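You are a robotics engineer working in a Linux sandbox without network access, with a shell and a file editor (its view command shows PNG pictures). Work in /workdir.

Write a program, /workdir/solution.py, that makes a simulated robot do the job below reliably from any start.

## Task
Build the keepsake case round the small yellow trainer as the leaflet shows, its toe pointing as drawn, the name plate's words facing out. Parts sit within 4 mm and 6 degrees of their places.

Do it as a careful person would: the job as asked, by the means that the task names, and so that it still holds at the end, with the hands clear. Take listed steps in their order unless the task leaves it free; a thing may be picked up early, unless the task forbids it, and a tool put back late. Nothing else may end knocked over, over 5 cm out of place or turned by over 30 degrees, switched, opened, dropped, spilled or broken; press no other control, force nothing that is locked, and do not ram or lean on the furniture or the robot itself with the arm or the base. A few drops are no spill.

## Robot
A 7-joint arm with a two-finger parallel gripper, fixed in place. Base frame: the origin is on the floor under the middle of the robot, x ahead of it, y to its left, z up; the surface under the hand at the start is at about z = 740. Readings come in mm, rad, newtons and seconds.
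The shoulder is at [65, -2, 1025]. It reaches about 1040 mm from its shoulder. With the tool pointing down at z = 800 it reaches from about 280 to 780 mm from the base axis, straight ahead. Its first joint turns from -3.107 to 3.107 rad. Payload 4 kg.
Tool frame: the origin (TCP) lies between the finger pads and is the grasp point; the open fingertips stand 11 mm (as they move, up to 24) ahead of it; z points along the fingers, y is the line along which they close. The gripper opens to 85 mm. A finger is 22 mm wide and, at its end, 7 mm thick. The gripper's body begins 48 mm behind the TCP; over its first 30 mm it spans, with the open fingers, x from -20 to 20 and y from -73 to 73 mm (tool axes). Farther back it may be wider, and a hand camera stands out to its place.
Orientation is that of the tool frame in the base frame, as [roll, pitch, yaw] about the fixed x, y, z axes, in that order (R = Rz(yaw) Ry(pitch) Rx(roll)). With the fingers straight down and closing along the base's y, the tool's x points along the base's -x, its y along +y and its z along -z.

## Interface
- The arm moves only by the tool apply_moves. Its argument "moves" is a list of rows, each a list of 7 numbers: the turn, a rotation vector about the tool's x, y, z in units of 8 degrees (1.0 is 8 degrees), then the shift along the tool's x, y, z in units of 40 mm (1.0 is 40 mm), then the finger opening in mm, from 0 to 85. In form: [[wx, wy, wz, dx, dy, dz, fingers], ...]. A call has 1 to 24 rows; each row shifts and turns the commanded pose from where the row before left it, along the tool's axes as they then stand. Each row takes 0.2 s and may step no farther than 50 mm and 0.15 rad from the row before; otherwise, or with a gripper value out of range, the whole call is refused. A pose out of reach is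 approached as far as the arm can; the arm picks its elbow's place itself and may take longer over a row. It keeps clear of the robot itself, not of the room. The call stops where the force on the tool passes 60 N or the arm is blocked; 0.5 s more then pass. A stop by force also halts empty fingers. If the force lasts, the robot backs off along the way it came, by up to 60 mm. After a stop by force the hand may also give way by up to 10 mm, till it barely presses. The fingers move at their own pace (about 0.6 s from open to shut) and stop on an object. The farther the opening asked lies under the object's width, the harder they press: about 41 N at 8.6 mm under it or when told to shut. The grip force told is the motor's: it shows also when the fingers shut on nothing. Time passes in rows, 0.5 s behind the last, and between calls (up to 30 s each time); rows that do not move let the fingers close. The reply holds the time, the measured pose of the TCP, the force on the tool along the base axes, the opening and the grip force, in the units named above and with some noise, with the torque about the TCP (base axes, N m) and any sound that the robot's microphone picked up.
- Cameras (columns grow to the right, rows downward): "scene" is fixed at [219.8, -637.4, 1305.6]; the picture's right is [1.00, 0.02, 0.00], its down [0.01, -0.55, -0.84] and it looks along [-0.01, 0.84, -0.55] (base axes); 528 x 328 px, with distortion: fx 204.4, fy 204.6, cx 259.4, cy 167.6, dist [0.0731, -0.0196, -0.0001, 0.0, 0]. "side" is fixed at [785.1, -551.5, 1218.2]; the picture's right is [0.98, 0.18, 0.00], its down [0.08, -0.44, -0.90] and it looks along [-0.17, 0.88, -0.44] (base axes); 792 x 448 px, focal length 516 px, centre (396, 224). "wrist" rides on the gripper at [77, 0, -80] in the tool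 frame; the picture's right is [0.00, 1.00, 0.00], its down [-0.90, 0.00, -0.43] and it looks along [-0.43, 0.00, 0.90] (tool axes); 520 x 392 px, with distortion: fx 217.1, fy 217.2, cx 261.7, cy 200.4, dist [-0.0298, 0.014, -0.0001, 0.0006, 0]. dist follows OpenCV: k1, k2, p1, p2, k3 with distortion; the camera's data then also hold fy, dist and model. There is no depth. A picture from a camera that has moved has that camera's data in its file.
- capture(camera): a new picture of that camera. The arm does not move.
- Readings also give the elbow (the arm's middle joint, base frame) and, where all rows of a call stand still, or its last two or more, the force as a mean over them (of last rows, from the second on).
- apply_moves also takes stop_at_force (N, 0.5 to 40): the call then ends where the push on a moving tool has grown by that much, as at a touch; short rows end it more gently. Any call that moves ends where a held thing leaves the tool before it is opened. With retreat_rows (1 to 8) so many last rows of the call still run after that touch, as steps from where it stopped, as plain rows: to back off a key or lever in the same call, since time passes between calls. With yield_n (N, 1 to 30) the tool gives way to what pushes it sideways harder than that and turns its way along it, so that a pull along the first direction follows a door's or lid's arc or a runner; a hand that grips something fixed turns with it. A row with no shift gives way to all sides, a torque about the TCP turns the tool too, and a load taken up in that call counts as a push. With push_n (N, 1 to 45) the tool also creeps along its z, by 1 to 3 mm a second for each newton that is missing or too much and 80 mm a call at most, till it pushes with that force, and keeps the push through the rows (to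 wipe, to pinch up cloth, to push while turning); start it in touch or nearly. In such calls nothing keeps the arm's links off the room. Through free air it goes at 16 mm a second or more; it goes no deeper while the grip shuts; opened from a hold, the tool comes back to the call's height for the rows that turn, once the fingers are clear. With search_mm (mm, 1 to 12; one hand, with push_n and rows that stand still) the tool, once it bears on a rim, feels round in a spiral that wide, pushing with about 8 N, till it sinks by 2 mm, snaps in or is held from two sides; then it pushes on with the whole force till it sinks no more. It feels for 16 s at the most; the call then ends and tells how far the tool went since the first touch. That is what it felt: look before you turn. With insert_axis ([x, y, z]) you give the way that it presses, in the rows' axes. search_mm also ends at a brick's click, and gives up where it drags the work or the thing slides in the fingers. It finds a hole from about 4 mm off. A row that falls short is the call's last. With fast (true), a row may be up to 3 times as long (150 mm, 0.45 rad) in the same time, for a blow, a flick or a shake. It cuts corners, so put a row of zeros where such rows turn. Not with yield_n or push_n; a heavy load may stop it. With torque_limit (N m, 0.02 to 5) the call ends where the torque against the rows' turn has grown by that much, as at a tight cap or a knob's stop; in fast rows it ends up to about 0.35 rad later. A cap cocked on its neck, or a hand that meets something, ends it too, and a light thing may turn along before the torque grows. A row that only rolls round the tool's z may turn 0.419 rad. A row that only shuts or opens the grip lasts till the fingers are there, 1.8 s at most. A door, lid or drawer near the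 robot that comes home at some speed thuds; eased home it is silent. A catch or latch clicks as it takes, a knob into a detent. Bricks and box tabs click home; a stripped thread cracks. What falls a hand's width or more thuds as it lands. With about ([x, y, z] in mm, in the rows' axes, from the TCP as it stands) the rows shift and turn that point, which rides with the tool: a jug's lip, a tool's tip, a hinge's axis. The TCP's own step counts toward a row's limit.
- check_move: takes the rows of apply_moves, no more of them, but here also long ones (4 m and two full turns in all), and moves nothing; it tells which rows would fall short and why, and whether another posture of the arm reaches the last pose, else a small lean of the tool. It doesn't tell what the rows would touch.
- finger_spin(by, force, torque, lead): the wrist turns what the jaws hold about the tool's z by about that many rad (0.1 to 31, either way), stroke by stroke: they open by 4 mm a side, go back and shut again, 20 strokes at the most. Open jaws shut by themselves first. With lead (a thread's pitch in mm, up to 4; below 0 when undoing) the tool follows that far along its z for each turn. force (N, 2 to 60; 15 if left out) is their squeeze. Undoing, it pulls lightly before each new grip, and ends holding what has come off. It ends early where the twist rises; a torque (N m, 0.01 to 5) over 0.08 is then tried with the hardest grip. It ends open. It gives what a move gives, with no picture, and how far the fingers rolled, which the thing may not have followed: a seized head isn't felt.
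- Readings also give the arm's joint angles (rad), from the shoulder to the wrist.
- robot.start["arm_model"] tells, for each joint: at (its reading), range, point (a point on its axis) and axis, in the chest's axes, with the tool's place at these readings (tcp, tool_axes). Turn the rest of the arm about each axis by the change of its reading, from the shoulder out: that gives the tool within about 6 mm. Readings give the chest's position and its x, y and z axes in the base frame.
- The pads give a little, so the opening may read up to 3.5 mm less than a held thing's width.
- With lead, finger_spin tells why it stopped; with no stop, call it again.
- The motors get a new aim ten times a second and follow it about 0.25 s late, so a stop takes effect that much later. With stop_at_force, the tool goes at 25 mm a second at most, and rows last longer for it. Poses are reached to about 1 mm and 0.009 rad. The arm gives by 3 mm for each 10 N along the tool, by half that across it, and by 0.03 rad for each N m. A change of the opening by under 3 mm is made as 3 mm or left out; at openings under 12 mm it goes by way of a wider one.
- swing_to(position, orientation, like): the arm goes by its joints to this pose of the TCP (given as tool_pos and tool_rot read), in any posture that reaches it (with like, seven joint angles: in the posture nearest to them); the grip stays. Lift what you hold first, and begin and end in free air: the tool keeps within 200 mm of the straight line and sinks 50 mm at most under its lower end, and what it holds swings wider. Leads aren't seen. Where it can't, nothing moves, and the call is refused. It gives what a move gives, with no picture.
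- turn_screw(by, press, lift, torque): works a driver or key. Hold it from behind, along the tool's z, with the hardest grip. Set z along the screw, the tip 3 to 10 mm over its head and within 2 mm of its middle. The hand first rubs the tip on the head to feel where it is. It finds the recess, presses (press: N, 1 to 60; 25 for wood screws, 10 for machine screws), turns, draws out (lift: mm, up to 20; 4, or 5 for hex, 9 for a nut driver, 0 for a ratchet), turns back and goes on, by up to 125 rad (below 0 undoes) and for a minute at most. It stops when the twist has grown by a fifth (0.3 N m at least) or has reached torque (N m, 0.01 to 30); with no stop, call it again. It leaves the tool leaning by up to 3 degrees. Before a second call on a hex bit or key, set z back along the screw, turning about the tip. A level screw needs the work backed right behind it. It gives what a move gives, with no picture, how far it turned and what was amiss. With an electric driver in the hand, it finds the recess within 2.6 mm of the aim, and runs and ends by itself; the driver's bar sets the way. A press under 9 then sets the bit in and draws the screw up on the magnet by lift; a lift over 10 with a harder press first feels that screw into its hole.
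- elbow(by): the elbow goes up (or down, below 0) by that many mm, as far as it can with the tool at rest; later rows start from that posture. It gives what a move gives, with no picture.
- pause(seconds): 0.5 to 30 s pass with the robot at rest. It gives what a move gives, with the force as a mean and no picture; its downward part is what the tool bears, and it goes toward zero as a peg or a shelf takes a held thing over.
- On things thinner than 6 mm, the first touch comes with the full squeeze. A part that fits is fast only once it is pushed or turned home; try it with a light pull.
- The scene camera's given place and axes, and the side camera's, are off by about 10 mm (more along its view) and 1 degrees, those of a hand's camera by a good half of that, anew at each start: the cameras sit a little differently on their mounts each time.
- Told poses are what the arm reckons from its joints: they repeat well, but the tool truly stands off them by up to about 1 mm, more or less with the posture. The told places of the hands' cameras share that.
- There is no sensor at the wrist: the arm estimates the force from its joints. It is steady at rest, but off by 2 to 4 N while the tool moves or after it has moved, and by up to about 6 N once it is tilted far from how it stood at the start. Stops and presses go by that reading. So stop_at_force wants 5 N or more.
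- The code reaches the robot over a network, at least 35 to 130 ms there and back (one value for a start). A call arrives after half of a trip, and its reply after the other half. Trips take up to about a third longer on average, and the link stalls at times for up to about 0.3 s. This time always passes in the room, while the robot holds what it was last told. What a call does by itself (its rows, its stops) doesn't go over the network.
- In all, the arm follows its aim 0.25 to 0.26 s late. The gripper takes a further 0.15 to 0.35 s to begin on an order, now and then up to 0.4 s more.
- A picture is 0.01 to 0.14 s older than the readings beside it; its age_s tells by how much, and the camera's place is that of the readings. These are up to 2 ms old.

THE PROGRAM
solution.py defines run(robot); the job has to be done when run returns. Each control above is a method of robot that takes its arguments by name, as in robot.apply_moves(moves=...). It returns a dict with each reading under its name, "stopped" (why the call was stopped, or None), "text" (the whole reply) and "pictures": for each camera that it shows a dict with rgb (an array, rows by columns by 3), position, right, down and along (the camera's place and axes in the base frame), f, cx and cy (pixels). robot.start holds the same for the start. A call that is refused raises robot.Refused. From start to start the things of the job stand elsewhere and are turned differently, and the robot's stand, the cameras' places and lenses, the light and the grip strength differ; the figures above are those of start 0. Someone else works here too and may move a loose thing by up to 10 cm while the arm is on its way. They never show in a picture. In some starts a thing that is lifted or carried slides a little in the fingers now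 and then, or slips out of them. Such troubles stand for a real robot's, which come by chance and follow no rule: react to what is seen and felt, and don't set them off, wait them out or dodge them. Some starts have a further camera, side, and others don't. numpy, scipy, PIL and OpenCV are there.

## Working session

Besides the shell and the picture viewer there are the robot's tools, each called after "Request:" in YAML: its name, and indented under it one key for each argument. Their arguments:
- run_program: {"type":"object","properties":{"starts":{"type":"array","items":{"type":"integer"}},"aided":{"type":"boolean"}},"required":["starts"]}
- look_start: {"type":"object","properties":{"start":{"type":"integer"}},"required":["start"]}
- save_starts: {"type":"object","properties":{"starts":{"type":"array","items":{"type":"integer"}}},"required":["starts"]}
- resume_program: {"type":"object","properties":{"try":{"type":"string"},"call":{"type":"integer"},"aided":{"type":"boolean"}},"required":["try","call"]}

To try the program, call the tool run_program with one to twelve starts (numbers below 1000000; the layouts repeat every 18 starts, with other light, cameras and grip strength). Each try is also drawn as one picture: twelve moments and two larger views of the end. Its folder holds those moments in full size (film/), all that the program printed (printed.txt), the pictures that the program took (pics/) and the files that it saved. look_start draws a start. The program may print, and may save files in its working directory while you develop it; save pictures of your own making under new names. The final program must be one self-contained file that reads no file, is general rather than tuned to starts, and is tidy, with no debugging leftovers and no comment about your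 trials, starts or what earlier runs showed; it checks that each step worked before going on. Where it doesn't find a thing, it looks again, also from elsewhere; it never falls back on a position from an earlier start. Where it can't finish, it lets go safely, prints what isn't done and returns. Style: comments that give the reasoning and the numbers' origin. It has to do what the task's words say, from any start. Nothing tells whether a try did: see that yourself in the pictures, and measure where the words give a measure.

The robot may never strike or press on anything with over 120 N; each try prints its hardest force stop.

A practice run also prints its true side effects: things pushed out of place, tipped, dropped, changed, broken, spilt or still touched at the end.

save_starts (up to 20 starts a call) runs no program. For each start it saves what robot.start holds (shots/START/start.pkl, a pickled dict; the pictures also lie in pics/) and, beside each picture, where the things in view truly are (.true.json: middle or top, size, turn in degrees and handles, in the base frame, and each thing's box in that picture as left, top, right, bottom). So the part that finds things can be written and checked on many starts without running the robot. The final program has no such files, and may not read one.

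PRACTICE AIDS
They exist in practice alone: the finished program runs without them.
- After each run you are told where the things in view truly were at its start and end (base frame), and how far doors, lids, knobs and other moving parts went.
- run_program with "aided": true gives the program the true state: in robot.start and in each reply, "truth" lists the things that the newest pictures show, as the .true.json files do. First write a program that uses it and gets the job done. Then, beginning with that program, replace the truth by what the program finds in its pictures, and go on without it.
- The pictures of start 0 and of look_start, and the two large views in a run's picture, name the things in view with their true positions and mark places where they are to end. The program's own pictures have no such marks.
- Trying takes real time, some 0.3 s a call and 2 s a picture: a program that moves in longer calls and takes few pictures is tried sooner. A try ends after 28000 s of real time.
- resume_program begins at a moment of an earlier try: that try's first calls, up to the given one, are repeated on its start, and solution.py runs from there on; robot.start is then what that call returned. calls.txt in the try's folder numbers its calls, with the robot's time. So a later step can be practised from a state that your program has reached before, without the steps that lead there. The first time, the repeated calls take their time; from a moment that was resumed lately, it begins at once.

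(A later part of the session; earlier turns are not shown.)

```bash
cd /workdir; cat src/h_job.py
```

```text
# --------------------------------------------------------------------------- the job

class Job(Bench):
    """Takes each part from where it stands to its place in the case."""

    LIFT = 28.0    # out of a holder, whose rails are 18 mm high, with room to spare
    HOVER = 18.0   # over the point where a part begins to go in; it may have slid down in the fingers
    SLIDE = 40.0   # the fingers reach 36 mm down a part; beyond that it is out of them
    # A hole draws a part in from about 1.3 mm off, so these offsets cover some 2.5 mm all round.
    NUDGES = [(0, 0)] + [turn(z=angle)[:2, 0] * 1.5 for angle in (90, 270, 30, 210, 150, 330)]
    # The plate's slot has only 0.7 mm of play. The pads centre the plate along it, but not across.
    FINE_NUDGES = [(0, 0.7 * k) for k in (0, 1, -1, 2, -2, 3, -3, 4, -4, 5, -5)] + NUDGES[3:]
    # A pane has 2 mm of play at each end, and 1.8 mm across the grooves' mouths.
    PANE_NUDGES = [(0, 0), (2.7, 0), (-2.7, 0), (0, 1.5), (0, -1.5), (5.4, 0), (-5.4, 0)]

    def __init__(self, robot):
        super().__init__(robot)
        self.slid = np.eye(4)   # how far the base has been slid in all

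    # ---- choosing a grip

    def off_and_up(self, part, grip, way, height):
        """The open hand's poses from a grip up to `height`: straight up, or by `way` if the part has fallen."""
        *way, last = way if part.astray else way[:1]
        return way + self.column(last, hand(grip.opening), height)

    def strain(self, part, poses, ways, rise):
        """How awkward each of the grips' ways (last axis) is for the arm with a part at each of `poses`."""
        return np.max([self.arm.strain(poses[..., None, :, :] @ [way[end] for way in ways], rise)
                       for end in ((0, -1) if part.astray else (0,))], axis=0)

    def costs(self, part, grips, goals, entry, start=None):
        """What it costs to bring a part to each goal by each grip (last axis), taking it at `start`."""
        placing = self.strain(part, goals, [grip.leaving for grip in grips], entry + self.HOVER)
        taking = 0 if start is None else self.strain(part, start, [grip.taking for grip in grips], self.LIFT)
        return [grip.cost for grip in grips] + placing + taking

    def choose(self, part, grips, goals, entry, dislike=0.0):
        """Set the cheapest grip that leaves room round the hand at both ends; returns its goal's index."""
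        solids, safe = self.solids([part]) + self.TOP, self.safe
        # Round a fallen part, the fingertips have to come close to what it lies on.
        tight, tips = (0.5, shift(z=-3)) if part.astray else (1.5, np.eye(4))

        def room(boxes, poses, least=15.0):
            for pose in poses:
                least = least and min(least, boxes.at(pose).gap(solids, 15))
                least *= least > tight
            return least

        rooms = {part.grip: 15.0} if part is self.held else {
            grip: room(hand(grip.opening), self.off_and_up(part, grip, self.upright(part) @ grip.taking, safe))
            for grip in grips if self.arm.strain(part.pose @ grip.taking[0], self.LIFT) < np.inf}
        grips, best, choice = [grip for grip in rooms if rooms[grip]], np.inf, None
        if not grips:
            return None
        costs = (self.costs(part, grips, goals, entry, None if part is self.held else part.pose).T + dislike).T
        least = costs + [12 / max(rooms[grip], 2) for grip in grips]
        for goal, k in zip(*np.unravel_index(np.argsort(least, axis=None), least.shape)):
            if least[goal, k] >= best:
                break
            grip = grips[k]
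            boxes = hand(grip.opening) + fingers(grip.width).at(tips)
            gap = room(boxes, self.column(goals[goal] @ grip.pose, boxes, safe), rooms[grip])
            gap = gap and room(hand(grip.opening), self.off_and_up(part, grip, goals[goal] @ grip.leaving, safe), gap)
            if gap and costs[goal, k] + 12 / max(gap, 2) < best:
                best, choice, part.grip = costs[goal, k] + 12 / max(gap, 2), goal, grip
        note('plan', part, round(float(best), 1), len(grips), len(goals), part.grip and six_of(part.grip.pose))
        return choice

    def plan(self, part):
        """Choose a grip and a place in the case."""
        choice = self.choose(part, part.grips, self.base.pose @ part.places, part.entry)
        part.place = None if choice is None else part.places[choice]
        return choice is not None

    def rests(self, part):
        """Where a fallen part can be set down: groups of (poses, how deep it goes in, into what), the upright first.

        A post or the wall stands on its pegs on level ground, a sheet in its holder or its place. A
        sheet can also stand on its end in the holder, and all but a pane can be picked up lying.
        """
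        shape = part.shape
        frames, solids = [thing.pose for thing in (self.base, self.rack, self.board)], self.solids([part])

        def level(way, marks=Boxes(), uneven=0.5):
            return Ground(solids + marks, self.base.pose[:3, 3]).level_spots(shape, way, frames, uneven), FREE, None

        def held_in(*angles):
            home = part.holder.pose @ part.home
            poses = [shape.turned(home, turn(y=angle) @ turn(z=yaw)) for angle in angles for yaw in (0, 180)]
            poses = [shift(z=TRAY - shape.solids.at(pose).heights[0]) @ pose for pose in poses]
            return np.array(poses), part.sunk, part.holder

        if shape is TRAINER:
            # With a finger under its sole, it is set on the sole's edge, 10 degrees short of its balance.
            tilts = (0,) if part is self.held and part.grip in part.grips else (-42, -35, 35, 42)
            edges = [shift(y=-25 * np.sign(tilt)) for tilt in tilts]
            spots = level(np.eye(4))[0][::3]
            return [(np.concatenate([spots @ edge @ turn(x=tilt) @ inv(edge) for tilt, edge in zip(tilts, edges)]),
                     FREE, None)]
        if shape in (POST, WALL):
            ways = [turn(x=90), turn(x=-90)] + [turn(y=90), turn(y=-90)] * (shape is POST)
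            # The wall is too large for most level patches, but can lie across the edge of the base or a tray.
            return ([level(np.eye(4), BASE_MARKS.at(self.base.pose))] + [level(way) for way in ways]
                    + [level(way, uneven=FLOOR - TABLE + 2) for way in ways if shape is WALL])
        # Stood on a corner, 10 degrees short of its balance, it drops upright between the rails.
        tilt = np.degrees(np.arctan2(*shape.solids.half[0, ::2])) - 10
        return ([held_in(*[up + share * tilt for share in (0, -0.5, 0.5, -1, 1) for up in (0, 180)[:1 + shape.glass]]),
                 (self.base.pose @ part.places, part.entry, self.base)]
                + [held_in(90), held_in(-90)] * (shape is not LONG_PANE)
                + [level(turn(x=angle)) for angle in (90, -90) if shape is PLATE])

    def dislike(self, part, poses, upright):
        """What speaks against each of a group of rests: being far off, aslant, or not yet `upright`."""
        dislike = np.abs(np.linalg.norm(poses[:, :2, 3], axis=1) - 570) / 80 + 3 * (poses is not upright)
        dislike += 8 * (1 - np.abs(poses[:, 2, :3]).max(1)) ** 0.5
        if len(poses) and len(upright) and abs(poses[0, 2, 2]) < 0.5:
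            # The arm can't always turn it upright at once; then the grip after this one has to.
            ground = part.shape.solids.at(poses[0]).heights[0]
            grips = [grip for grip in odd_grips(part)
                     if hand(grip.opening).at(poses[0] @ grip.taking[0]).heights[0] > ground]
            finish = self.costs(part, grips, upright[::1 + len(upright) // 200], FREE).min(0)
            dislike += 10 + (finish + self.strain(part, poses, [grip.taking for grip in grips], self.LIFT)).min(1)
            dislike[alike(poses, part.pose)] = np.inf
        return dislike

    def leads_on(self, part, pose, upright):
        """Whether there is a clear grip by which a part at `pose` could be stood upright."""
        state = part.local, part.bearer, part.grip
        part.put(pose)
        choice = self.choose(part, odd_grips(part), upright[::1 + len(upright) // 200], FREE)
        part.local, part.bearer, part.grip = state
        return choice is not None

    def plan_rest(self, part):
        """Choose a grip and where to set a part down for a new one; returns the latter, as for set_down()."""
        fallen = part.astray and part.holds
        groups = self.rests(part) if fallen else [(part.taken_from[0][None], part.sunk, part.holder)]
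        rests = [(pose, entry, holder) for poses, entry, holder in groups for pose in poses]
        poses, upright = np.array([rest[0] for rest in rests]), groups[0][0]
        dislike = np.concatenate([self.dislike(part, group[0], upright) for group in groups])
        grips = list(odd_grips(part))
        if part.shape.glass and part is not self.held:
            grips += scoops(part, Ground(self.solids([part]), part.pose[:3, 3]))
        for _ in range(20):
            choice = self.choose(part, grips, poses, min(rest[1] for rest in rests), dislike)
            if choice is None:
                break
            if part is self.held or abs(poses[choice, 2, 2]) > 0.5 or self.leads_on(part, poses[choice], upright):
                note('rest', part, six_of(poses[choice]), poses[choice][2, :3], len(part.grip.taking), 'tilt', 180 - tilt_of(part.pose @ part.grip.taking[0]), part.grip.cost)
                return rests[choice]
            dislike[alike(poses, poses[choice])] = np.inf
        raise Stuck(f'no grip on the {part.name} is both within reach and clear')

    def handy_case(self):
        """Where the base should be slid for all its places to be well within reach, if anywhere."""
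        case = self.base.pose
        outward = turn(z=self.arm.bearing(case[:3, 3]))[:3, :3]
        grid = np.arange(-120, 61, 6), np.arange(-30, 31, 15), np.arange(-32, 33, 4)
        moves = np.array(list(itertools.product(*grid)))

        def moved(move):
            return shift(*outward @ (*move[:2], 0)) @ case @ turn(z=move[2])

        cases = np.array([moved(move) for move in moves])
        # A cost of 4 is still easy. A slide may end a step of the grid short, so those count too.
        costs = [self.costs(part, part.grips, cases[:, None] @ part.places, part.entry,
                            None if part.astray else part.pose).min((1, 2))
                 for part in self.parts if part.bearer is not self.base]
        strain = np.clip(np.array(costs) - 4, 0, 100).sum(0)
        strain = maximum_filter(strain.reshape([len(ticks) for ticks in grid]), (3, 1, 3)).ravel()
        effort = moves.any(1) + np.hypot(moves[:, 0], moves[:, 1]) / 60 + np.abs(moves[:, 2]) / 40
        # In all, the base has to stay within 5 cm and 30 degrees of where it stood.
        whole = self.slid @ inv(case) @ cases
        too_far = (np.hypot(whole[:, 0, 3], whole[:, 1, 3]) > 44) | (whole[:, 0, 0] < np.cos(np.radians(26)))
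        effort[too_far & moves.any(1)] = np.inf
        solids = self.solids([self.base] + [part for part in self.parts if part.bearer is self.base])
        for move in moves[np.argsort(strain + effort)]:
            if not move.any():
                return None
            if min(BASE.solids.at(moved(move * share)).gap(solids) for share in (1, 0.5)) > 6:
                return moved(move)

    # ---- taking

    def locate(self, part):
        """Measure a part where it stands, after making sure of what it stands in; returns the views."""
        for _ in range(0 if part.astray else 3):
            if part.holder and part.bearer is part.holder:
                part.put(part.holder.pose @ part.home, part.holder)
            point, yaw = part.shape.solids.at(part.pose).middle[0], yaw_of(part.pose)
            if part.bearer is None:
                views = self.look_round(point)
            else:
                views = [self.look_at(point, [yaw - 90, yaw + 90], -45 if part.shape is PLATE else 0)]
            if part.bearer is None or self.confirm(part.bearer, views):
                # What has been put back may stand anywhere along its slot.
                fit = max((self.settle(part, views, part.pose @ shift(x), 3)
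                           for x in ((0, -9, 9, -18, 18) if part.taken_from else (0,))), key=lambda fit: fit.support)
                note('located', part, fit)
                if fit.good:
                    part.put(fit.pose, part.bearer)
                    if part.shape is PLATE and self.faces_back(part, views[0]):
                        part.put(part.pose @ turn(z=180), part.bearer)
                    part.lost_at = None
                    return views
                if part.lost_at is not None:
                    break
            if not self.find_again(part.bearer or part):
                break
        return self.seek(part)

    def faces_back(self, plate, view):
        """Whether the words are on the plate's +y side: they stand on grey, its back is bare brass."""
        side = np.sign(carry(inv(plate.pose), view.eye(self.mount))[1])
        face = [[(x, 1.5 * side, z) for x in range(-20, 21, 2)] for z in range(-15, -6, 2)]
        yellow = np.median(sample(chroma(view), view.pixels(carry(plate.pose, face), self.mount))[..., 1])
        note('brass', side, round(float(yellow - self.cast[1]), 2), carry(inv(plate.pose), view.eye(self.mount)))
        return (yellow - self.cast[1] > 0.6) == (side < 0)

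    def upright(self, part):
        """A part's pose once the pads have squared it: a leaning sheet stands up on its foot."""
        if part.shape is LID or part.astray:
            return part.pose
        foot = part.pose @ part.shape.foot
        return shift(*foot[:3, 3]) @ turn(z=yaw_of(foot)) @ inv(part.shape.foot)

    def grasp(self, part, views):
        """Close the fingers on a part by the chosen grip."""
        arm, grip = self.arm, part.grip
        above = part.shape.solids.at(part.pose).heights[1] + 15
        arm.fingers(grip.opening)
        self.travel(self.off_and_up(part, grip, self.upright(part) @ grip.taking, above)[-1])
        if not part.astray:
            # A last look, from close by: it may have been moved while the arm was on its way.
            view = self.shoot()
            fit = self.fit(part, views + [view], hunt=2)
            near = self.fit(part, [view], fit.pose, hunt=0)
            note('before the grip', part, fit, near)
            if not (fit.good and near.support > 0.8 * part.shape.enough):
                part.miss()
                raise Trouble(f'the {part.name} is no longer where it was seen')
            part.put(fit.pose, part.bearer)
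        way = self.off_and_up(part, grip, self.upright(part) @ grip.taking, above)
        stopped = arm.line(*way[::-1], speed=40, stop_at_force=12 if part.shape.glass and part.astray else 8)
        # Next to a fallen part, the fingertips may well touch what it lies on.
        if not stopped or np.linalg.norm(arm.pose[:3, 3] - way[0][:3, 3]) < 3:
< truncated lines 249-259 >
...earer
        # The pads centre the part and square it; only in their plane does it stay as it stood.
        off = six_of(inv(arm.pose) @ way[0]) * (1, 0, 1, 0, 1, 0)
        part.put(arm.pose @ step(off) @ inv(grip.pose), arm)

    def pick(self, part, views):
        """Take a part and lift it clear of what it stood in."""
        self.grasp(part, views)
        fit = self.in_hand(part, self.shoot())
        part.as_gripped = fit.change[:6] if fit.support > 0.6 else np.zeros(6)
        note('gripped', part, self.arm.gap, fit)
        clear = part.shape.solids.at(part.pose).heights[0] + self.LIFT
        self.checked(self.arm.line(*self.column(self.arm.aim, part.shape.solids.at(part.local), clear), speed=30))

    # ---- placing

    def in_hand(self, part, view):
        """Fit a held part: it can slide and turn in the plane of the pads."""
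        frame = view.tool @ shift(z=fingertip(part.grip.width) - 11)
        return Fit(part.shape.edges, part.shape.solids, view.tool @ part.local, Boxes(), [view], self.mount,
                   frame, (3, 0.3, 3, 0.3, 3, 0.3), hunt=4)

    def follow_slide(self, part):
        """Allow for a slide in the fingers. Set against the fit at the grip, the model's errors cancel."""
        fit = self.in_hand(part, self.shoot())
        slide = (fit.change[:6] - part.as_gripped) * (1, 0, 1, 0, 1, 0)
        note('in hand', part, slide, fit)
        if fit.support > 0.6 and (np.abs(slide) > 1 + 2 * fit.doubt[:6]).any():
            note('SLID', part, slide)
            part.put(fit.frame @ step(slide) @ inv(fit.frame) @ part.pose, self.arm)

    def follow_turn(self, trainer):
        """Allow for the pinch on its round heel having turned the trainer, as it does by up to 4 degrees."""
        view, heel = self.shoot(), trainer.pose @ HEEL
        # Meanwhile it is squashed by 10 to 20 % between the fingers, and bulges by 2 %.
        squashes = [inv(trainer.local) @ np.diag([1.02, length, 1.02, 1]) @ trainer.local
                    for length in np.arange(0.8, 0.93, 0.02)]
        fit = max((Fit(carry(squash, TRAINER.edges), TRAINER.solids, trainer.pose, self.solids(opaque=True), [view],
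                       self.mount, heel, (2, 0.7, 0.7, 0.5, 0.7, 2), hunt=3) for squash in squashes),
                  key=lambda fit: fit.support)
        if fit.support > TRAINER.enough:
            trainer.put(heel @ turn(z=fit.change[5]) @ inv(heel) @ trainer.pose, self.arm)
        note('in hand', trainer, fit)

    def see(self, thing, sides=(-90, 90)):
        """A view of the base or a tray from over its middle, in which it is measured."""
        for _ in range(2):
            view = self.look_at(thing.pose[:3, 3], yaw_of(thing.pose) + np.array(sides))
            if self.confirm(thing, [view]):
                return view
            self.find_again(thing)
        raise Trouble(f'the {thing.name} is not seen')

    def hover(self, part):
        """Bring a part over its place, and measure the case from there unless the lid hides it."""
        for _ in range(4):
            if not self.plan(part):
                raise Trouble(f'the {part.name} does not reach its place in this grip')
            # A pane may have slid much further, so it is held as high as the reach allows.
            for rise in self.HOVER * np.array([2, 1.5, 1] if part.shape.glass else [1]):
                goal = shift(z=part.entry + rise) @ self.base.pose @ part.place @ inv(part.local)
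                if self.arm.spare_reach(goal) > 3:
                    break
            self.travel(goal)
            view = self.shoot()
            note('hover', part)
            self.checked(None)
            if part.shape is LID or self.confirm(self.base, [self.past_the_load(view)]):
                return
            self.find_again(self.base)
        raise Trouble('the case is not seen from over its place')

    def lower(self, goal, speed, force=9.0):
        """Move a held part; returns whether it met something on the way. The reading is up to 4 N off."""
        stopped = self.arm.line(goal, speed=speed, stop_at_force=force)
        self.checked(None)
        return bool(stopped)

    def poise(self, part, place, aside, clear):
        """Hold a part `aside` of a place and `clear` over it; returns the aim that brings it down there."""
        arm = self.arm
        goal = place @ shift(*aside) @ inv(part.local)
        if part.height_over(place) < clear:
            self.checked(arm.line(shift(z=goal[2, 3] + clear - arm.aim[2, 3]) @ arm.aim, speed=20))
        self.lower(shift(z=clear) @ goal, 15)
        arm.rest_a_moment()
        # The joints stop a little short of their aim, and stay so on the way down.
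        return shift(*(arm.aim - arm.pose)[:2, 3] * 0.7) @ goal

    def feel_down(self, part, place, entry, aside, clear):
        """Go `aside` of a place at the height `clear`, and down till the part rests; returns its height."""
        goal = self.poise(part, place, aside, clear)
        met = self.lower(shift(z=max(entry - 7, -3)) @ goal, 8)
        if entry > 7 and (not met or part.height_over(place) < entry / 2):
            # 3 mm beyond its place the arm presses with about 5 N.
            self.lower(shift(z=-3) @ goal, 20 if entry > 20 else 8)
        note('felt', part, np.array(aside), part.height_over(place), self.arm.force)
        return part.height_over(place)

    def enters_grooves(self, pane, goal):
        """Whether a pane goes 7 mm into its grooves, rather than landing on a post.

        Held up at one end, a pane turns in the fingers at 0.4 N m. For a short one that is 8 N, so a
        light stop comes first. For the long one it is 4 N, which only shows in readings at rest.
        """
        free = self.arm.force[2]
        for depth in (7, 10):
            met = self.lower(shift(z=pane.entry - depth) @ goal, 8, force=5.5)
            note('entering', pane, depth, met, pane.height_over(goal @ pane.local), self.arm.force[2] - free)
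            if met or self.arm.force[2] - free < 2.7:
                return not met
        raise Trouble(f'the {pane.name} is caught at one end')

    def slide_in(self, pane, place):
        """Let a pane down between its posts; where it lands on them, try a little aside."""
        clear = pane.height_over(place) - 3
        for nudge in self.PANE_NUDGES:
            goal = self.poise(pane, place, nudge, clear)
            if self.enters_grooves(pane, goal):
                break
            clear = max(pane.height_over(place), pane.entry) + 6
        else:
            raise Trouble(f'the {pane.name} does not go in')
        self.lower(shift(z=-3) @ goal, 20)
        note('felt', pane, np.array(nudge), pane.height_over(place), self.arm.force)
        # The hand stops short by as much as the pane has slid in the fingers, which reach 36 mm down it.
        if pane.height_over(place) > 35:
            raise Trouble(f'the {pane.name} jams between its posts')

    def seat(self, part, place, entry):
        """Put a held part `entry` deep into a place; where it lands on the rim, try a little aside."""
        if entry == POST_HEIGHT:
            return self.slide_in(part, place)
        home = entry / 2
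        height = self.feel_down(part, place, entry, (0, 0), entry + self.HOVER - 5)
        if height < -2.3 and entry < FREE:
            raise Trouble(f'the {part.name} finds nothing to rest on')
        if height < home:
            return
        # It is on the rim, or it is home and has slid down in the fingers: a touch well beside the
        # opening, where there is only rim, tells by how much.
        most = height if height < self.SLIDE else max(height - entry, 0)
        slide = self.feel_down(part, place, entry, (0, -6), entry + most + 4) - entry
        part.put(shift(z=-np.clip(slide, 0, self.SLIDE)) @ part.pose, self.arm)
        nudges = self.FINE_NUDGES if part.shape is PLATE else self.NUDGES
        if not any(self.feel_down(part, place, entry, nudge, entry + 4) < home for nudge in nudges):
            raise Trouble(f'the {part.name} does not go in')

    def release(self, part, pose, bearer):
        """Let go of a part that rests at `pose`, and rise clear of it."""
        arm, grip = self.arm, part.grip
        part.put(pose, bearer)
        arm.fingers(grip.width + 12)
        way, clear = arm.aim @ inv(grip.pose) @ grip.leaving, part.shape.solids.at(pose).heights[1] + 25
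        self.checked(arm.line(*self.off_and_up(part, grip, way, clear), speed=50))

    def verify(self, part):
        """See that a part sits in its place, with a millimetre and two degrees to spare."""
        views = [self.see(self.base)]
        # A pane barely shows there; but it was felt to go down its whole height between the posts.
        if part.shape.glass:
            return
        for last in (False, True):
            fit = self.fit(part, views)
            off = six_of(inv(part.pose) @ fit.pose)
            note('placed', part, fit, off)
            if fit.good and np.linalg.norm(off[:3]) < 3 and np.linalg.norm(off[3:]) < 4:
                return
            if not last:
                views.append(self.see(self.base, (0, 180)))
        if fit.good:
            part.put(fit.pose, self.base)
        raise Trouble(f'the {part.name} is not seen in its place')

    def set_down(self, part, pose, entry, holder):
        """Set a held part down for a new grip. A holder is measured first, as it may have been pushed."""
        if holder:
            local = inv(holder.pose) @ pose
            self.see(holder)
            pose = holder.pose @ local
        self.travel(shift(z=entry + self.SLIDE) @ pose @ inv(part.local))
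        self.seat(part, pose, entry)
        self.release(part, pose, holder)
        # A pane is the same both ways up, so one that stands level in the rack is as the kit had it.
        if part.shape.glass and holder is self.rack and abs(pose[2, 2]) > 0.999:
            part.astray = False

    def put_back(self):
        self.set_down(self.held, *self.plan_rest(self.held))

    def draw_case_near(self):
        """Slide the base by its wall where some of its places are hard to reach; returns whether it did."""
        wall = self.parts[0]
        goal = self.handy_case() if wall.bearer is self.base else None
        if goal is None:
            return False
        note('handy', six_of(inv(self.base.pose) @ goal))
        views = self.locate(wall)
        if self.choose(wall, wall.grips, (goal @ wall.place)[None], 0) is None:
            return False
        self.grasp(wall, views)
        before = self.base.pose
        self.arm.line(goal @ inv(before) @ self.arm.aim, speed=15, stop_at_force=20)
        case = wall.pose @ inv(wall.place)
        self.base.put(shift(*case[:2, 3], FLOOR) @ turn(z=yaw_of(case)))
        self.release(wall, self.base.pose @ wall.place, self.base)
        # The wall twists in the fingers, so the base lags behind.
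        self.see(self.base)
        self.slid = self.slid @ inv(before) @ self.base.pose
        note('slid', six_of(self.slid))
        return True

    def take(self, part):
        """Get a part into the hand by a grip that will do for its place."""
        # The case is best moved as soon as the wall is in; as it lags, that may take a second go.
        if part is self.parts[1] and not part.taken_from and self.draw_case_near():
            self.draw_case_near()
        for _ in range(4):
            if part.shape is LID and part.taken_from:   # in the hand, it will hide the case
                self.see(self.base)
            views = self.locate(part)
            if tilt_of(part.pose) < 40 and self.plan(part):
                return self.pick(part, views)
            if part.astray and part.holds:
                rest = self.plan_rest(part)
                self.pick(part, views)
                self.set_down(part, *rest)
            elif not self.draw_case_near():
                break
        raise Trouble(f'no grip on the {part.name} will do for its place')

    def build_in(self, part, attempts=7):
        """One step of the leaflet; after a trouble it goes on from whatever state things are in."""
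        second_go = False
        for _ in range(attempts):
            try:
                # What has failed twice in one grip gets a new one; a pane does so at once, as the
                # camera sees it edge-on and can't tell whether it has turned in the fingers.
                if self.held and (second_go or part.shape.glass or part.grip not in part.grips):
                    self.put_back()
                second_go = self.held is part
                if not second_go:
                    self.take(part)
                self.hover(part)
                if part.shape is TRAINER:
                    self.follow_turn(part)
                elif second_go or part.shape is LID:   # which goes in too little for a slide to be felt
                    self.follow_slide(part)
                self.seat(part, self.base.pose @ part.place, part.entry)
                part.astray = False
                self.release(part, self.base.pose @ part.place, self.base)
                return self.verify(part)
            except Trouble as trouble:
                print(f'Trouble with the {part.name}: {trouble}.')
        raise Stuck(f'the {part.name} could not be put in')

    def disturbed(self):
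        """The parts that have to be put in again after a fall: only the trainer stands loose in the case."""
        trainer = next(part for part in self.parts if part.shape is TRAINER)
        shaken, self.shaken = self.shaken, False
        try:
            if shaken and trainer.bearer is self.base and self.parts[-1].bearer is not self.base:
                self.verify(trainer)
        except Trouble as trouble:
            print(f'After the fall, {trouble}.')
            return [trainer]
        return []

    def stand_clear(self):
        """Leave nothing in the hand, and the hand above everything."""
        arm = self.arm
        try:
            if self.held:
                self.put_back()
        except Stuck as trouble:
            print(f'While clearing up: {trouble}.')
        if self.held:
            # It is lowered onto whatever is under it; past the table's edge it is better kept.
            fall = TABLE - 10 - self.load().at(arm.aim).heights[0]
            if arm.line(shift(z=fall) @ arm.aim, speed=25, stop_at_force=9):
                arm.fingers(self.held.grip.opening)
                self.held.put(self.held.pose)
        arm.line(*self.column(arm.aim, self.load(), self.safe + 10)[1:])


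def run(robot):
    job = Job(robot)
    to_do = list(job.parts)
    try:
        job.survey()
        while to_do:
            job.build_in(to_do[0])
            to_do[:1] = job.disturbed()
        print('The case is built.')
    except Stuck as trouble:
        print(f'Stopped: {trouble}. Not in place: {", ".join(part.name for part in to_do)}.')
    job.stand_clear()
```

```bash
cd /workdir; sed -n 245,262p src/h_job.py; cat src/g_bench.py
```

```text
        way = self.off_and_up(part, grip, self.upright(part) @ grip.taking, above)
        stopped = arm.line(*way[::-1], speed=40, stop_at_force=12 if part.shape.glass and part.astray else 8)
        # Next to a fallen part, the fingertips may well touch what it lies on.
        if not stopped or np.linalg.norm(arm.pose[:3, 3] - way[0][:3, 3]) < 3:
            arm.fingers(max(0, grip.width - 15))
            arm.rest_a_moment()
        gap = arm.gap
        if not grip.holds(gap):
            arm.fingers(grip.opening)
            reached = np.argmin([np.linalg.norm((pose - arm.pose)[:3, 3]) for pose in way])
            self.checked(arm.line(*way[reached + 1:], speed=50))
            part.miss()
            raise Trouble(f'the fingers stand {gap} mm apart at the {part.name}' + f' ({stopped})' * bool(stopped))
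        if part.bearer is not self.base:
            part.taken_from = self.upright(part), part.bearer
        # The pads centre the part and square it; only in their plane does it stay as it stood.
        off = six_of(inv(arm.pose) @ way[0]) * (1, 0, 1, 0, 1, 0)
        part.put(arm.pose @ step(off) @ inv(grip.pose), arm)

# --------------------------------------------------------------------------- getting about

class Bench:
    """The arm among the things: what it sees of them, and the ways that keep clear of them."""

    TOP = Boxes.of((-1500, 1500, -1500, 1500, TABLE - 50, TABLE))

    def __init__(self, robot):
        self.robot, self.arm = robot, Arm(robot)
        self.mount = told_mount(robot.start['pictures']['wrist'], self.arm.pose)
        self.cast, self.shaken = None, False   # the light's colour; whether something has just fallen
        others, self.parts = kit()
        self.leaflet, self.base, self.board, self.rack = others
        self.things = others + self.parts

    @property
    def held(self):
        return next((part for part in self.parts if part.bearer is self.arm), None)

    def solids(self, but=(), opaque=False):
        """The boxes of all that is known and not in the hand."""
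        return sum((thing.shape.solids.at(thing.pose) for thing in self.things
                    if thing.local is not None and thing.bearer is not self.arm and thing not in but
                    and not (opaque and thing.shape.glass)), Boxes())

    def load(self):
        """The hand with what it holds, in the tool frame."""
        held = self.held
        return hand(self.arm.gap) + (held.shape.solids.at(held.local) if held else Boxes())

    @property
    def safe(self):
        """The height above which only the leaflet is in the way, wherever things are moved to."""
        # A part that is lost may be standing on its end.
        tops = [TABLE + 225 if part.lost_at is not None else part.shape.solids.at(part.pose).heights[1]
                for part in self.parts if part.local is not None and part is not self.held]
        return 25 + max([TRAY + 118] + tops)

    # ---- ways

    def column(self, pose, load, height):
        """Poses up from `pose` till `load` is above `height`; they bend where the reach ends."""
        poses, rise = [pose], height - load.at(pose).heights[0]
        count = max(0, int(np.ceil(rise / 25)))
        wrist = self.arm.wrist(pose)
        inward = np.r_[wrist[:2], 0] / np.hypot(*wrist[:2]) * (-3 if np.linalg.norm(wrist) > 500 else 3)
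        for _ in range(count):
            pose = shift(z=rise / count) @ pose
            while self.arm.spare_reach(pose) < min(8, self.arm.spare_reach(shift(*inward) @ pose)):
                pose = shift(*inward) @ pose
            poses.append(pose)
        return poses

    def swing_room(self, postures, load):
        """The least gap on a swing by the joints through these postures; it may not sag much either."""
        solids = self.solids() + self.TOP.at(shift(z=self.safe - 40 - TABLE))
        return min(load.at(self.arm.forward(joints)[0]).gap(solids)
                   for one, two in zip(postures, postures[1:])
                   for joints in np.linspace(one, two, 3 + int(np.abs(two - one).max() / 0.06)))

    def drawn_up(self, pose, rise, inward):
        """A pose that is higher and, as far as the arm can fold, nearer to the robot."""
        arm = self.arm
        way = turn(z=arm.bearing(pose[:3, 3]))[:2, 0] * -min(inward, np.linalg.norm(pose[:2, 3]) - 400)
        poses = [shift(*share * way, rise) @ pose for share in (1, 0.5, 0)]
        return next((up for up in poses if arm.spare_reach(up) > 0 and arm.bend(up) < 115 and not arm.barred(up)), pose)

    def travel(self, goal):
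        """Straight up, over everything and straight down to `goal`, feeling for a touch there."""
        load = self.load()
        self.checked(self.arm.line(*self.column(self.arm.aim, load, self.safe + 10)[1:]))
        down = self.column(goal, load, self.safe + 10)[::-1]
        ends = [self.arm.aim, down[0]]
        postures = [np.array(self.arm.reading['joint angles']), self.arm.posture(down[0])]
        # A swing bulges and sags; if the plain one comes near anything, go higher and further in.
        routes = []
        for rise, inward in ((0, 0), (40, 40), (80, 100), (140, 180)):
            stops = [self.drawn_up(end, rise, inward) for end in ends if rise]
            joints = [self.arm.solve(stop, like)[0] for stop, like in zip(stops, postures)] + postures[1:]
            routes.append((self.swing_room(postures[:1] + joints, load), stops + ends[1:], joints))
            if routes[-1][0] >= min([22] + [load.at(end).gap(self.solids()) - 4 for end in ends]):
                break
        room, stops, joints = max(routes, key=lambda route: route[0])
        if room < 4:
            raise Trouble('there is no clear way for the hand')
        for stop, posture in zip(stops, joints):
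            self.checked(self.arm.swing(stop, posture))
        self.checked(self.arm.line(*down[1:], stop_at_force=10))

    def checked(self, stopped):
        """For a move through what should be free air."""
        held = self.held
        if held and ('left the tool' in (stopped or '') or not held.grip.holds(self.arm.gap)):
            note('slipped', held, six_of(held.pose), six_of(held.taken_from[0]))
            held.lost_at, self.shaken = held.pose[:3, 3], True
            # A pane often drops back into its slot, where it shows best to a look at that very place.
            held.astray, held.doubtful = held.astray or not held.shape.glass, True
            held.put(*held.taken_from)
            raise Trouble(f'the {held.name} slipped out of the fingers')
        if stopped:
            raise Trouble(f'the arm was stopped on its way ({stopped})')

    # ---- pictures

    def shoot(self):
        """A picture at rest, as it may be 0.14 s older than the arm's reading."""
        self.arm.rest_a_moment()
        return View(self.robot.capture(camera='wrist')['pictures']['wrist'], self.arm.pose, self.arm.gap)

    def past_the_load(self, view):
        held = self.held
        return view.behind(held.shape.solids.at(held.pose)) if held and not held.shape.glass else view

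    def gaze(self):
        """The camera's best line of sight past the fingers and what they hold, in the tool frame."""
        # The fingers fill the picture's lower part; the rest is centred 10 degrees off the tool's z.
        lines = np.array([turn(y=out)[:3, 2] for out in (-10, -3, 4, 10)])
        held, eye = self.held, self.mount[:3, 3]
        if held is None:
            return lines[0]
        return lines[held.shape.solids.at(held.local).hide(eye, eye + 300 * lines, slack=-8).argmin()]

    def viewpoint(self, point, headings, lean=0.0, higher=0.0):
        """The pose over everything, nearest to those asked for, from which a point is seen; if any."""
        load, solids, options, gaze = self.load(), self.solids(), [], self.gaze()
        for heading, aside, out, more in itertools.product(
                headings, (0, -25, 25, -50, 50), (0, 15, 30, 45, 60), (0, 40, 80)):
            pose = pointing_down(heading + aside, lean - out)
            sight = pose[:3, :3] @ gaze
            pose[:3, 3] = point - pose[:3, :3] @ self.mount[:3, 3]
            back = (self.safe + 10 + higher + more - load.at(pose).heights[0]) / -sight[2]
            pose[:3, 3] -= back * sight
            roll = abs(self.arm.roll(pose))
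            if self.arm.spare_reach(pose) > 10 and roll < 140 and 0 < back < 700 and not self.arm.barred(pose):
                options.append((abs(aside) / 25 + out / 15 + more / 40 + roll / 200, pose))
        options.sort(key=lambda option: option[0])
        return next((pose for _, pose in options if load.at(pose).gap(solids) > 25), None)

    def look_from(self, pose):
        if pose is None:
            raise Trouble('there is no place to look from')
        self.travel(pose)
        return self.past_the_load(self.shoot())

    def look_at(self, point, headings, lean=0.0, higher=0.0):
        return self.look_from(self.viewpoint(point, headings, lean, higher))

    def look_round(self, point, higher=0.0):
        """Two views of a point, from sides at right angles."""
        return [self.look_at(point, [self.arm.bearing(point) + side], higher=higher) for side in (-45, 45)]

    def look_about(self, point, higher=0.0):
        """Up to four views of a point, each slanting by some 30 degrees from another side."""
        poses = [self.viewpoint(point, [self.arm.bearing(point) + side], lean, higher)
                 for side, lean in ((-45, 20), (-45, -40), (45, -40), (45, 20))]
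        return [self.look_from(pose) for pose in poses if pose is not None]

    # ---- finding things

    def fit(self, thing, views, pose=None, hunt=3.0, **options):
        pose, shape = thing.pose if pose is None else pose, thing.shape
        options.setdefault('spread', shape.spread)
        fit = Fit(shape.edges, shape.solids, pose, self.solids([thing], opaque=True), views, self.mount,
                  pose @ shape.foot, hunt=hunt, **options)
        fit.good = fit.support >= shape.enough and fit.weakest >= 0.6 * shape.enough
        return fit

    def spot(self, thing, views, middle, radius, marks=(), taken=()):
        """A loose thing's rough pose by its colours, and how well they agree."""
        marks, middle = thing.shape.marks + list(marks), np.r_[middle[:2], thing.level]
        if thing is not self.leaflet:   # whose drawings have the colours of the kit
            views = [view.behind(LEAFLET.solids.at(self.leaflet.pose)) for view in views]
        pose, _ = search(marks, views, self.mount, self.cast, middle, radius, range(0, 360, 5), 5, taken)
        return search(marks, views, self.mount, self.cast, pose[:3, 3], 16, yaw_of(pose) + np.arange(-6, 7), 2)

    def settle(self, thing, views, pose, hunt=5.0):
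        """The best fit near a rough pose, or near one of its twins if that is clearly better."""
        # Any one way of closing in may be caught by a wrong edge; bold outlines allow a second one.
        ways = [dict(hunt=hunt)] + [dict(hunt=0, reaches=(12, 8, 5, 3))] * (thing.bearer is None)
        fits = [max((self.fit(thing, views, self.fit(thing, views, pose @ turn(z=angle), **way).pose, hunt - 3)
                     for way in ways), key=lambda fit: fit.support) for angle in (0, *thing.shape.twins)]
        note('twins', thing.name, [round(float(fit.support), 2) for fit in fits])
        return max(fits, key=lambda fit: fit.support + 0.1 * (fit is fits[0]))

    def confirm(self, thing, views):
        """Whether the base or a tray is about where it was; if so, it is measured afresh."""
        if thing is self.base and self.parts[-1].bearer is thing:
            return True   # the lid hides it
        fit = self.fit(thing, views)
        note('confirm', thing, fit)
        if fit.good:
            thing.put(shift(*fit.pose[:2, 3], thing.level) @ turn(z=yaw_of(fit.pose)))
        return fit.good

    def survey(self):
        """Find everything from high up; where that fails, add views from further out and elsewhere."""
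        views = []
        # A view takes in some 100 degrees.
        for bearings, radius in (((70, 45, 20, -5), 400), ((-15, 10, 35, 60), 500), ((22, -30, -55), 550)):
            try:
                for bearing in bearings:
                    self.travel(turn(z=bearing) @ shift(radius, 0, 1130) @ pointing_down(0, -35))
                    views.append(self.shoot())
                return self.identify(views)
            except Trouble as trouble:
                print(f'Looking again: {trouble}.')
        raise Stuck('the kit is not found')

    def identify(self, views):
        """Place the loose things by their colours and then, with the camera's mount known, exactly."""
        self.cast = table_chroma(views)
        middle = np.mean([view.tool[:2, 3] for view in views], axis=0) * 1.6
        tried = {thing: [] for thing in self.things if thing.level}
        tried[self.rack] = tried[self.board]   # the rack is much like a part of the board

        def next_place(thing):
            pose, agreed = self.spot(thing, views, middle, 560, thing.marks, tried[thing])
            note('survey', thing.name, six_of(pose)[[0, 1, 5]].round(), '%.2f' % agreed)
            tried[thing].append(pose)
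            return pose, agreed

        for thing in tried:
            pose, agreed = next_place(thing)
            if agreed < 0.6:
                raise Trouble(f'the {thing.name} is not seen')
            thing.put(pose)
        for part in self.parts:
            if part.holder:
                part.put(part.holder.pose @ part.home, part.holder)
        all_views = views + self.calibrate(views)

        def closer(thing, pose):
            return self.spot(thing, all_views, pose[:3, 3], 40, thing.marks)[0]

        self.leaflet.put(closer(self.leaflet, self.leaflet.pose))
        for thing in tried:
            if thing not in (self.leaflet, self.base):
                fits = [self.settle(thing, all_views, closer(thing, thing.pose))]
                # Something in the room may have a thing's colours, but hardly its edges too.
                while len(fits) < 4 and fits[-1].support < Fit.CHANCE + 0.2:
                    fits.append(self.settle(thing, all_views, closer(thing, next_place(thing)[0])))
                thing.put(max(fits, key=lambda fit: fit.support).pose)
                note('settled', thing, *fits)
        for tray in (self.rack, self.board):
            self.turn_right_way(tray, all_views)
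        self.mind_the_room()

    def mind_the_room(self):
        """The kit is laid out from the table's end, where a wall stands some 260 mm past the rack's middle.

        The hand is up to 100 mm wider than the wrist's axis, so that keeps 130 mm from there.
        """
        outward = (self.rack.pose - self.board.pose)[:3, 3]
        outward /= np.linalg.norm(outward)
        self.arm.fence = outward, (self.rack.pose[:3, 3] - self.arm.shoulder) @ outward + 130

    def turn_right_way(self, tray, views):
        """A tray's outline fits both ways round; the right one is that in which its parts show."""
        poses, shown = [tray.pose, tray.pose @ turn(z=180)], []
        for pose in poses:
            tray.put(pose)
            shown.append(np.mean([self.fit(part, views).support for part in self.parts if part.bearer is tray]))
        note('right way', tray.name, np.array(shown))
        tray.put(poses[np.argmax(shown)])
        if max(shown) < Fit.CHANCE + 0.1:
            raise Trouble(f'the parts on the {tray.name} are not seen')

    def calibrate(self, far_views):
        """Measure the base and the camera's mount together, from four sides; returns those views.

        Turned about the base, an error of the mount moves round with the hand, and so shows.
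        """
        point = self.base.pose[:3, 3]
        views = [self.look_at(point, [self.arm.bearing(point) + side]) for side in (-130, -45, 45, 130)]
        free = dict(spread=(10, 10, 0, 0, 0, 3), mount_spread=(6, 6, 6, 0.7, 0.7, 0.7))
        others = self.solids([self.base], opaque=True)
        # The felt comes first, as its bold outline can be caught from far off.
        felt = Fit(BASE.edges[:4], BASE.solids, self.base.pose, others, views + far_views, self.mount,
                   self.base.pose, reaches=(24, 16, 10, 6, 3), **free)
        fit = max((Fit(BASE.edges, BASE.solids, pose, others, views + far_views, felt.mount, pose, **free)
                   for pose in (felt.pose, felt.pose @ turn(z=180))), key=lambda fit: fit.support)
        note('calibrated', self.base, fit, six_of(inv(self.mount) @ fit.mount))
        if fit.support < 0.8:
            raise Trouble('the views of the base do not agree')
        self.mount = fit.mount
        self.base.put(fit.pose)
        return views

    def find_again(self, thing):
        """Whether a loose thing that isn't where it was can be found; it may have been moved by 100 mm."""
        point = thing.pose[:3, 3]
        views = []
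        for higher, radius in ((80, 140), (180, 300)):
            views += self.look_round(point, higher)
            pose, _ = self.spot(thing, views, point, radius)
            if thing.shape in (RACK, BOARD) and abs(wrap(yaw_of(pose) - yaw_of(thing.pose))) > 90:
                pose = pose @ turn(z=180)
            fit = self.settle(thing, views, pose)
            note('found again', thing, fit)
            if fit.good:
                thing.put(fit.pose)
                return True
        return False

    def clues(self, part, views):
        """What the views show of a part's colours, beyond all else that is known."""
        known = [(self.TOP, 'table'), (Boxes.of((*FELT, 0, 1.3)).at(self.base.pose), 'felt')] + [
            (thing.shape.solids.at(thing.pose), 'mixed' if thing.shape is TRAINER else thing.shape.colours)
            for thing in self.things if thing is not part]
        return [Clues(view, self.mount, self.cast, known, part.shape.colours.split()) for view in views]

    def seek(self, part):
        """Find a part that has fallen, however it lies: by its colours from afar, then from close by."""
        shape, views = part.shape, []
        point = np.r_[(part.pose[:3, 3] if part.lost_at is None else part.lost_at)[:2], FLOOR]
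        guesses = [part.pose] + [self.base.pose @ place for place in part.places]
        part.astray = True
        for radius, higher in ((280, 0), (450, 100)):
            part.lost_at = point
            views += self.look_about(point, higher)
            # What it fell on may have been pushed a little.
            for thing in self.things:
                if thing.level and thing is not part and thing is not self.leaflet:
                    fit = self.fit(thing, views)
                    note('review', thing, fit)
                    if fit.good and len(fit.hits) > 80:
                        thing.put(fit.pose, thing.bearer)
            ground, others = Ground(self.solids([part]), point), self.solids([part], opaque=True)
            clues = self.clues(part, views)
            poses, _ = likely_poses(shape, clues, ground, point, radius, guesses)
            part.put(poses[0])
            part.lost_at, middle = None, (part.pose @ shape.middle)[:3, 3]
            near = self.look_about(middle)
            views += near
            clues += self.clues(part, near)
            poses, cover = likely_poses(shape, clues, ground, middle, 60, [*poses[:3], *guesses])
            fit = best_fit(shape, poses, cover, views, self.mount, others)
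            note('sought', part, fit, '%.2f' % fit.colours, fit.pose[2, :3])
            if len(fit.hits) > 150 and fit.support - shape.enough > max(0, 0.1 - 2 * fit.colours):
                break
        else:
            part.lost_at = point
            raise Stuck(f'the {part.name} is not to be found')
        pose = ground.snapped(shape, fit.pose)
        if shape is POST:
            pose = by_its_grooves(pose, views, self.mount, others)
        if shape.glass and tilt_of(pose) > 90:
            pose = shape.turned(pose, turn(x=180))
        part.put(pose, self.base if shape is LID and self.covers_case(pose) else None)
        return views

    def covers_case(self, pose):
        return pose[2, 3] > FLOOR + 100 and np.linalg.norm(pose[:2, 3] - self.base.pose[:2, 3]) < 130
```

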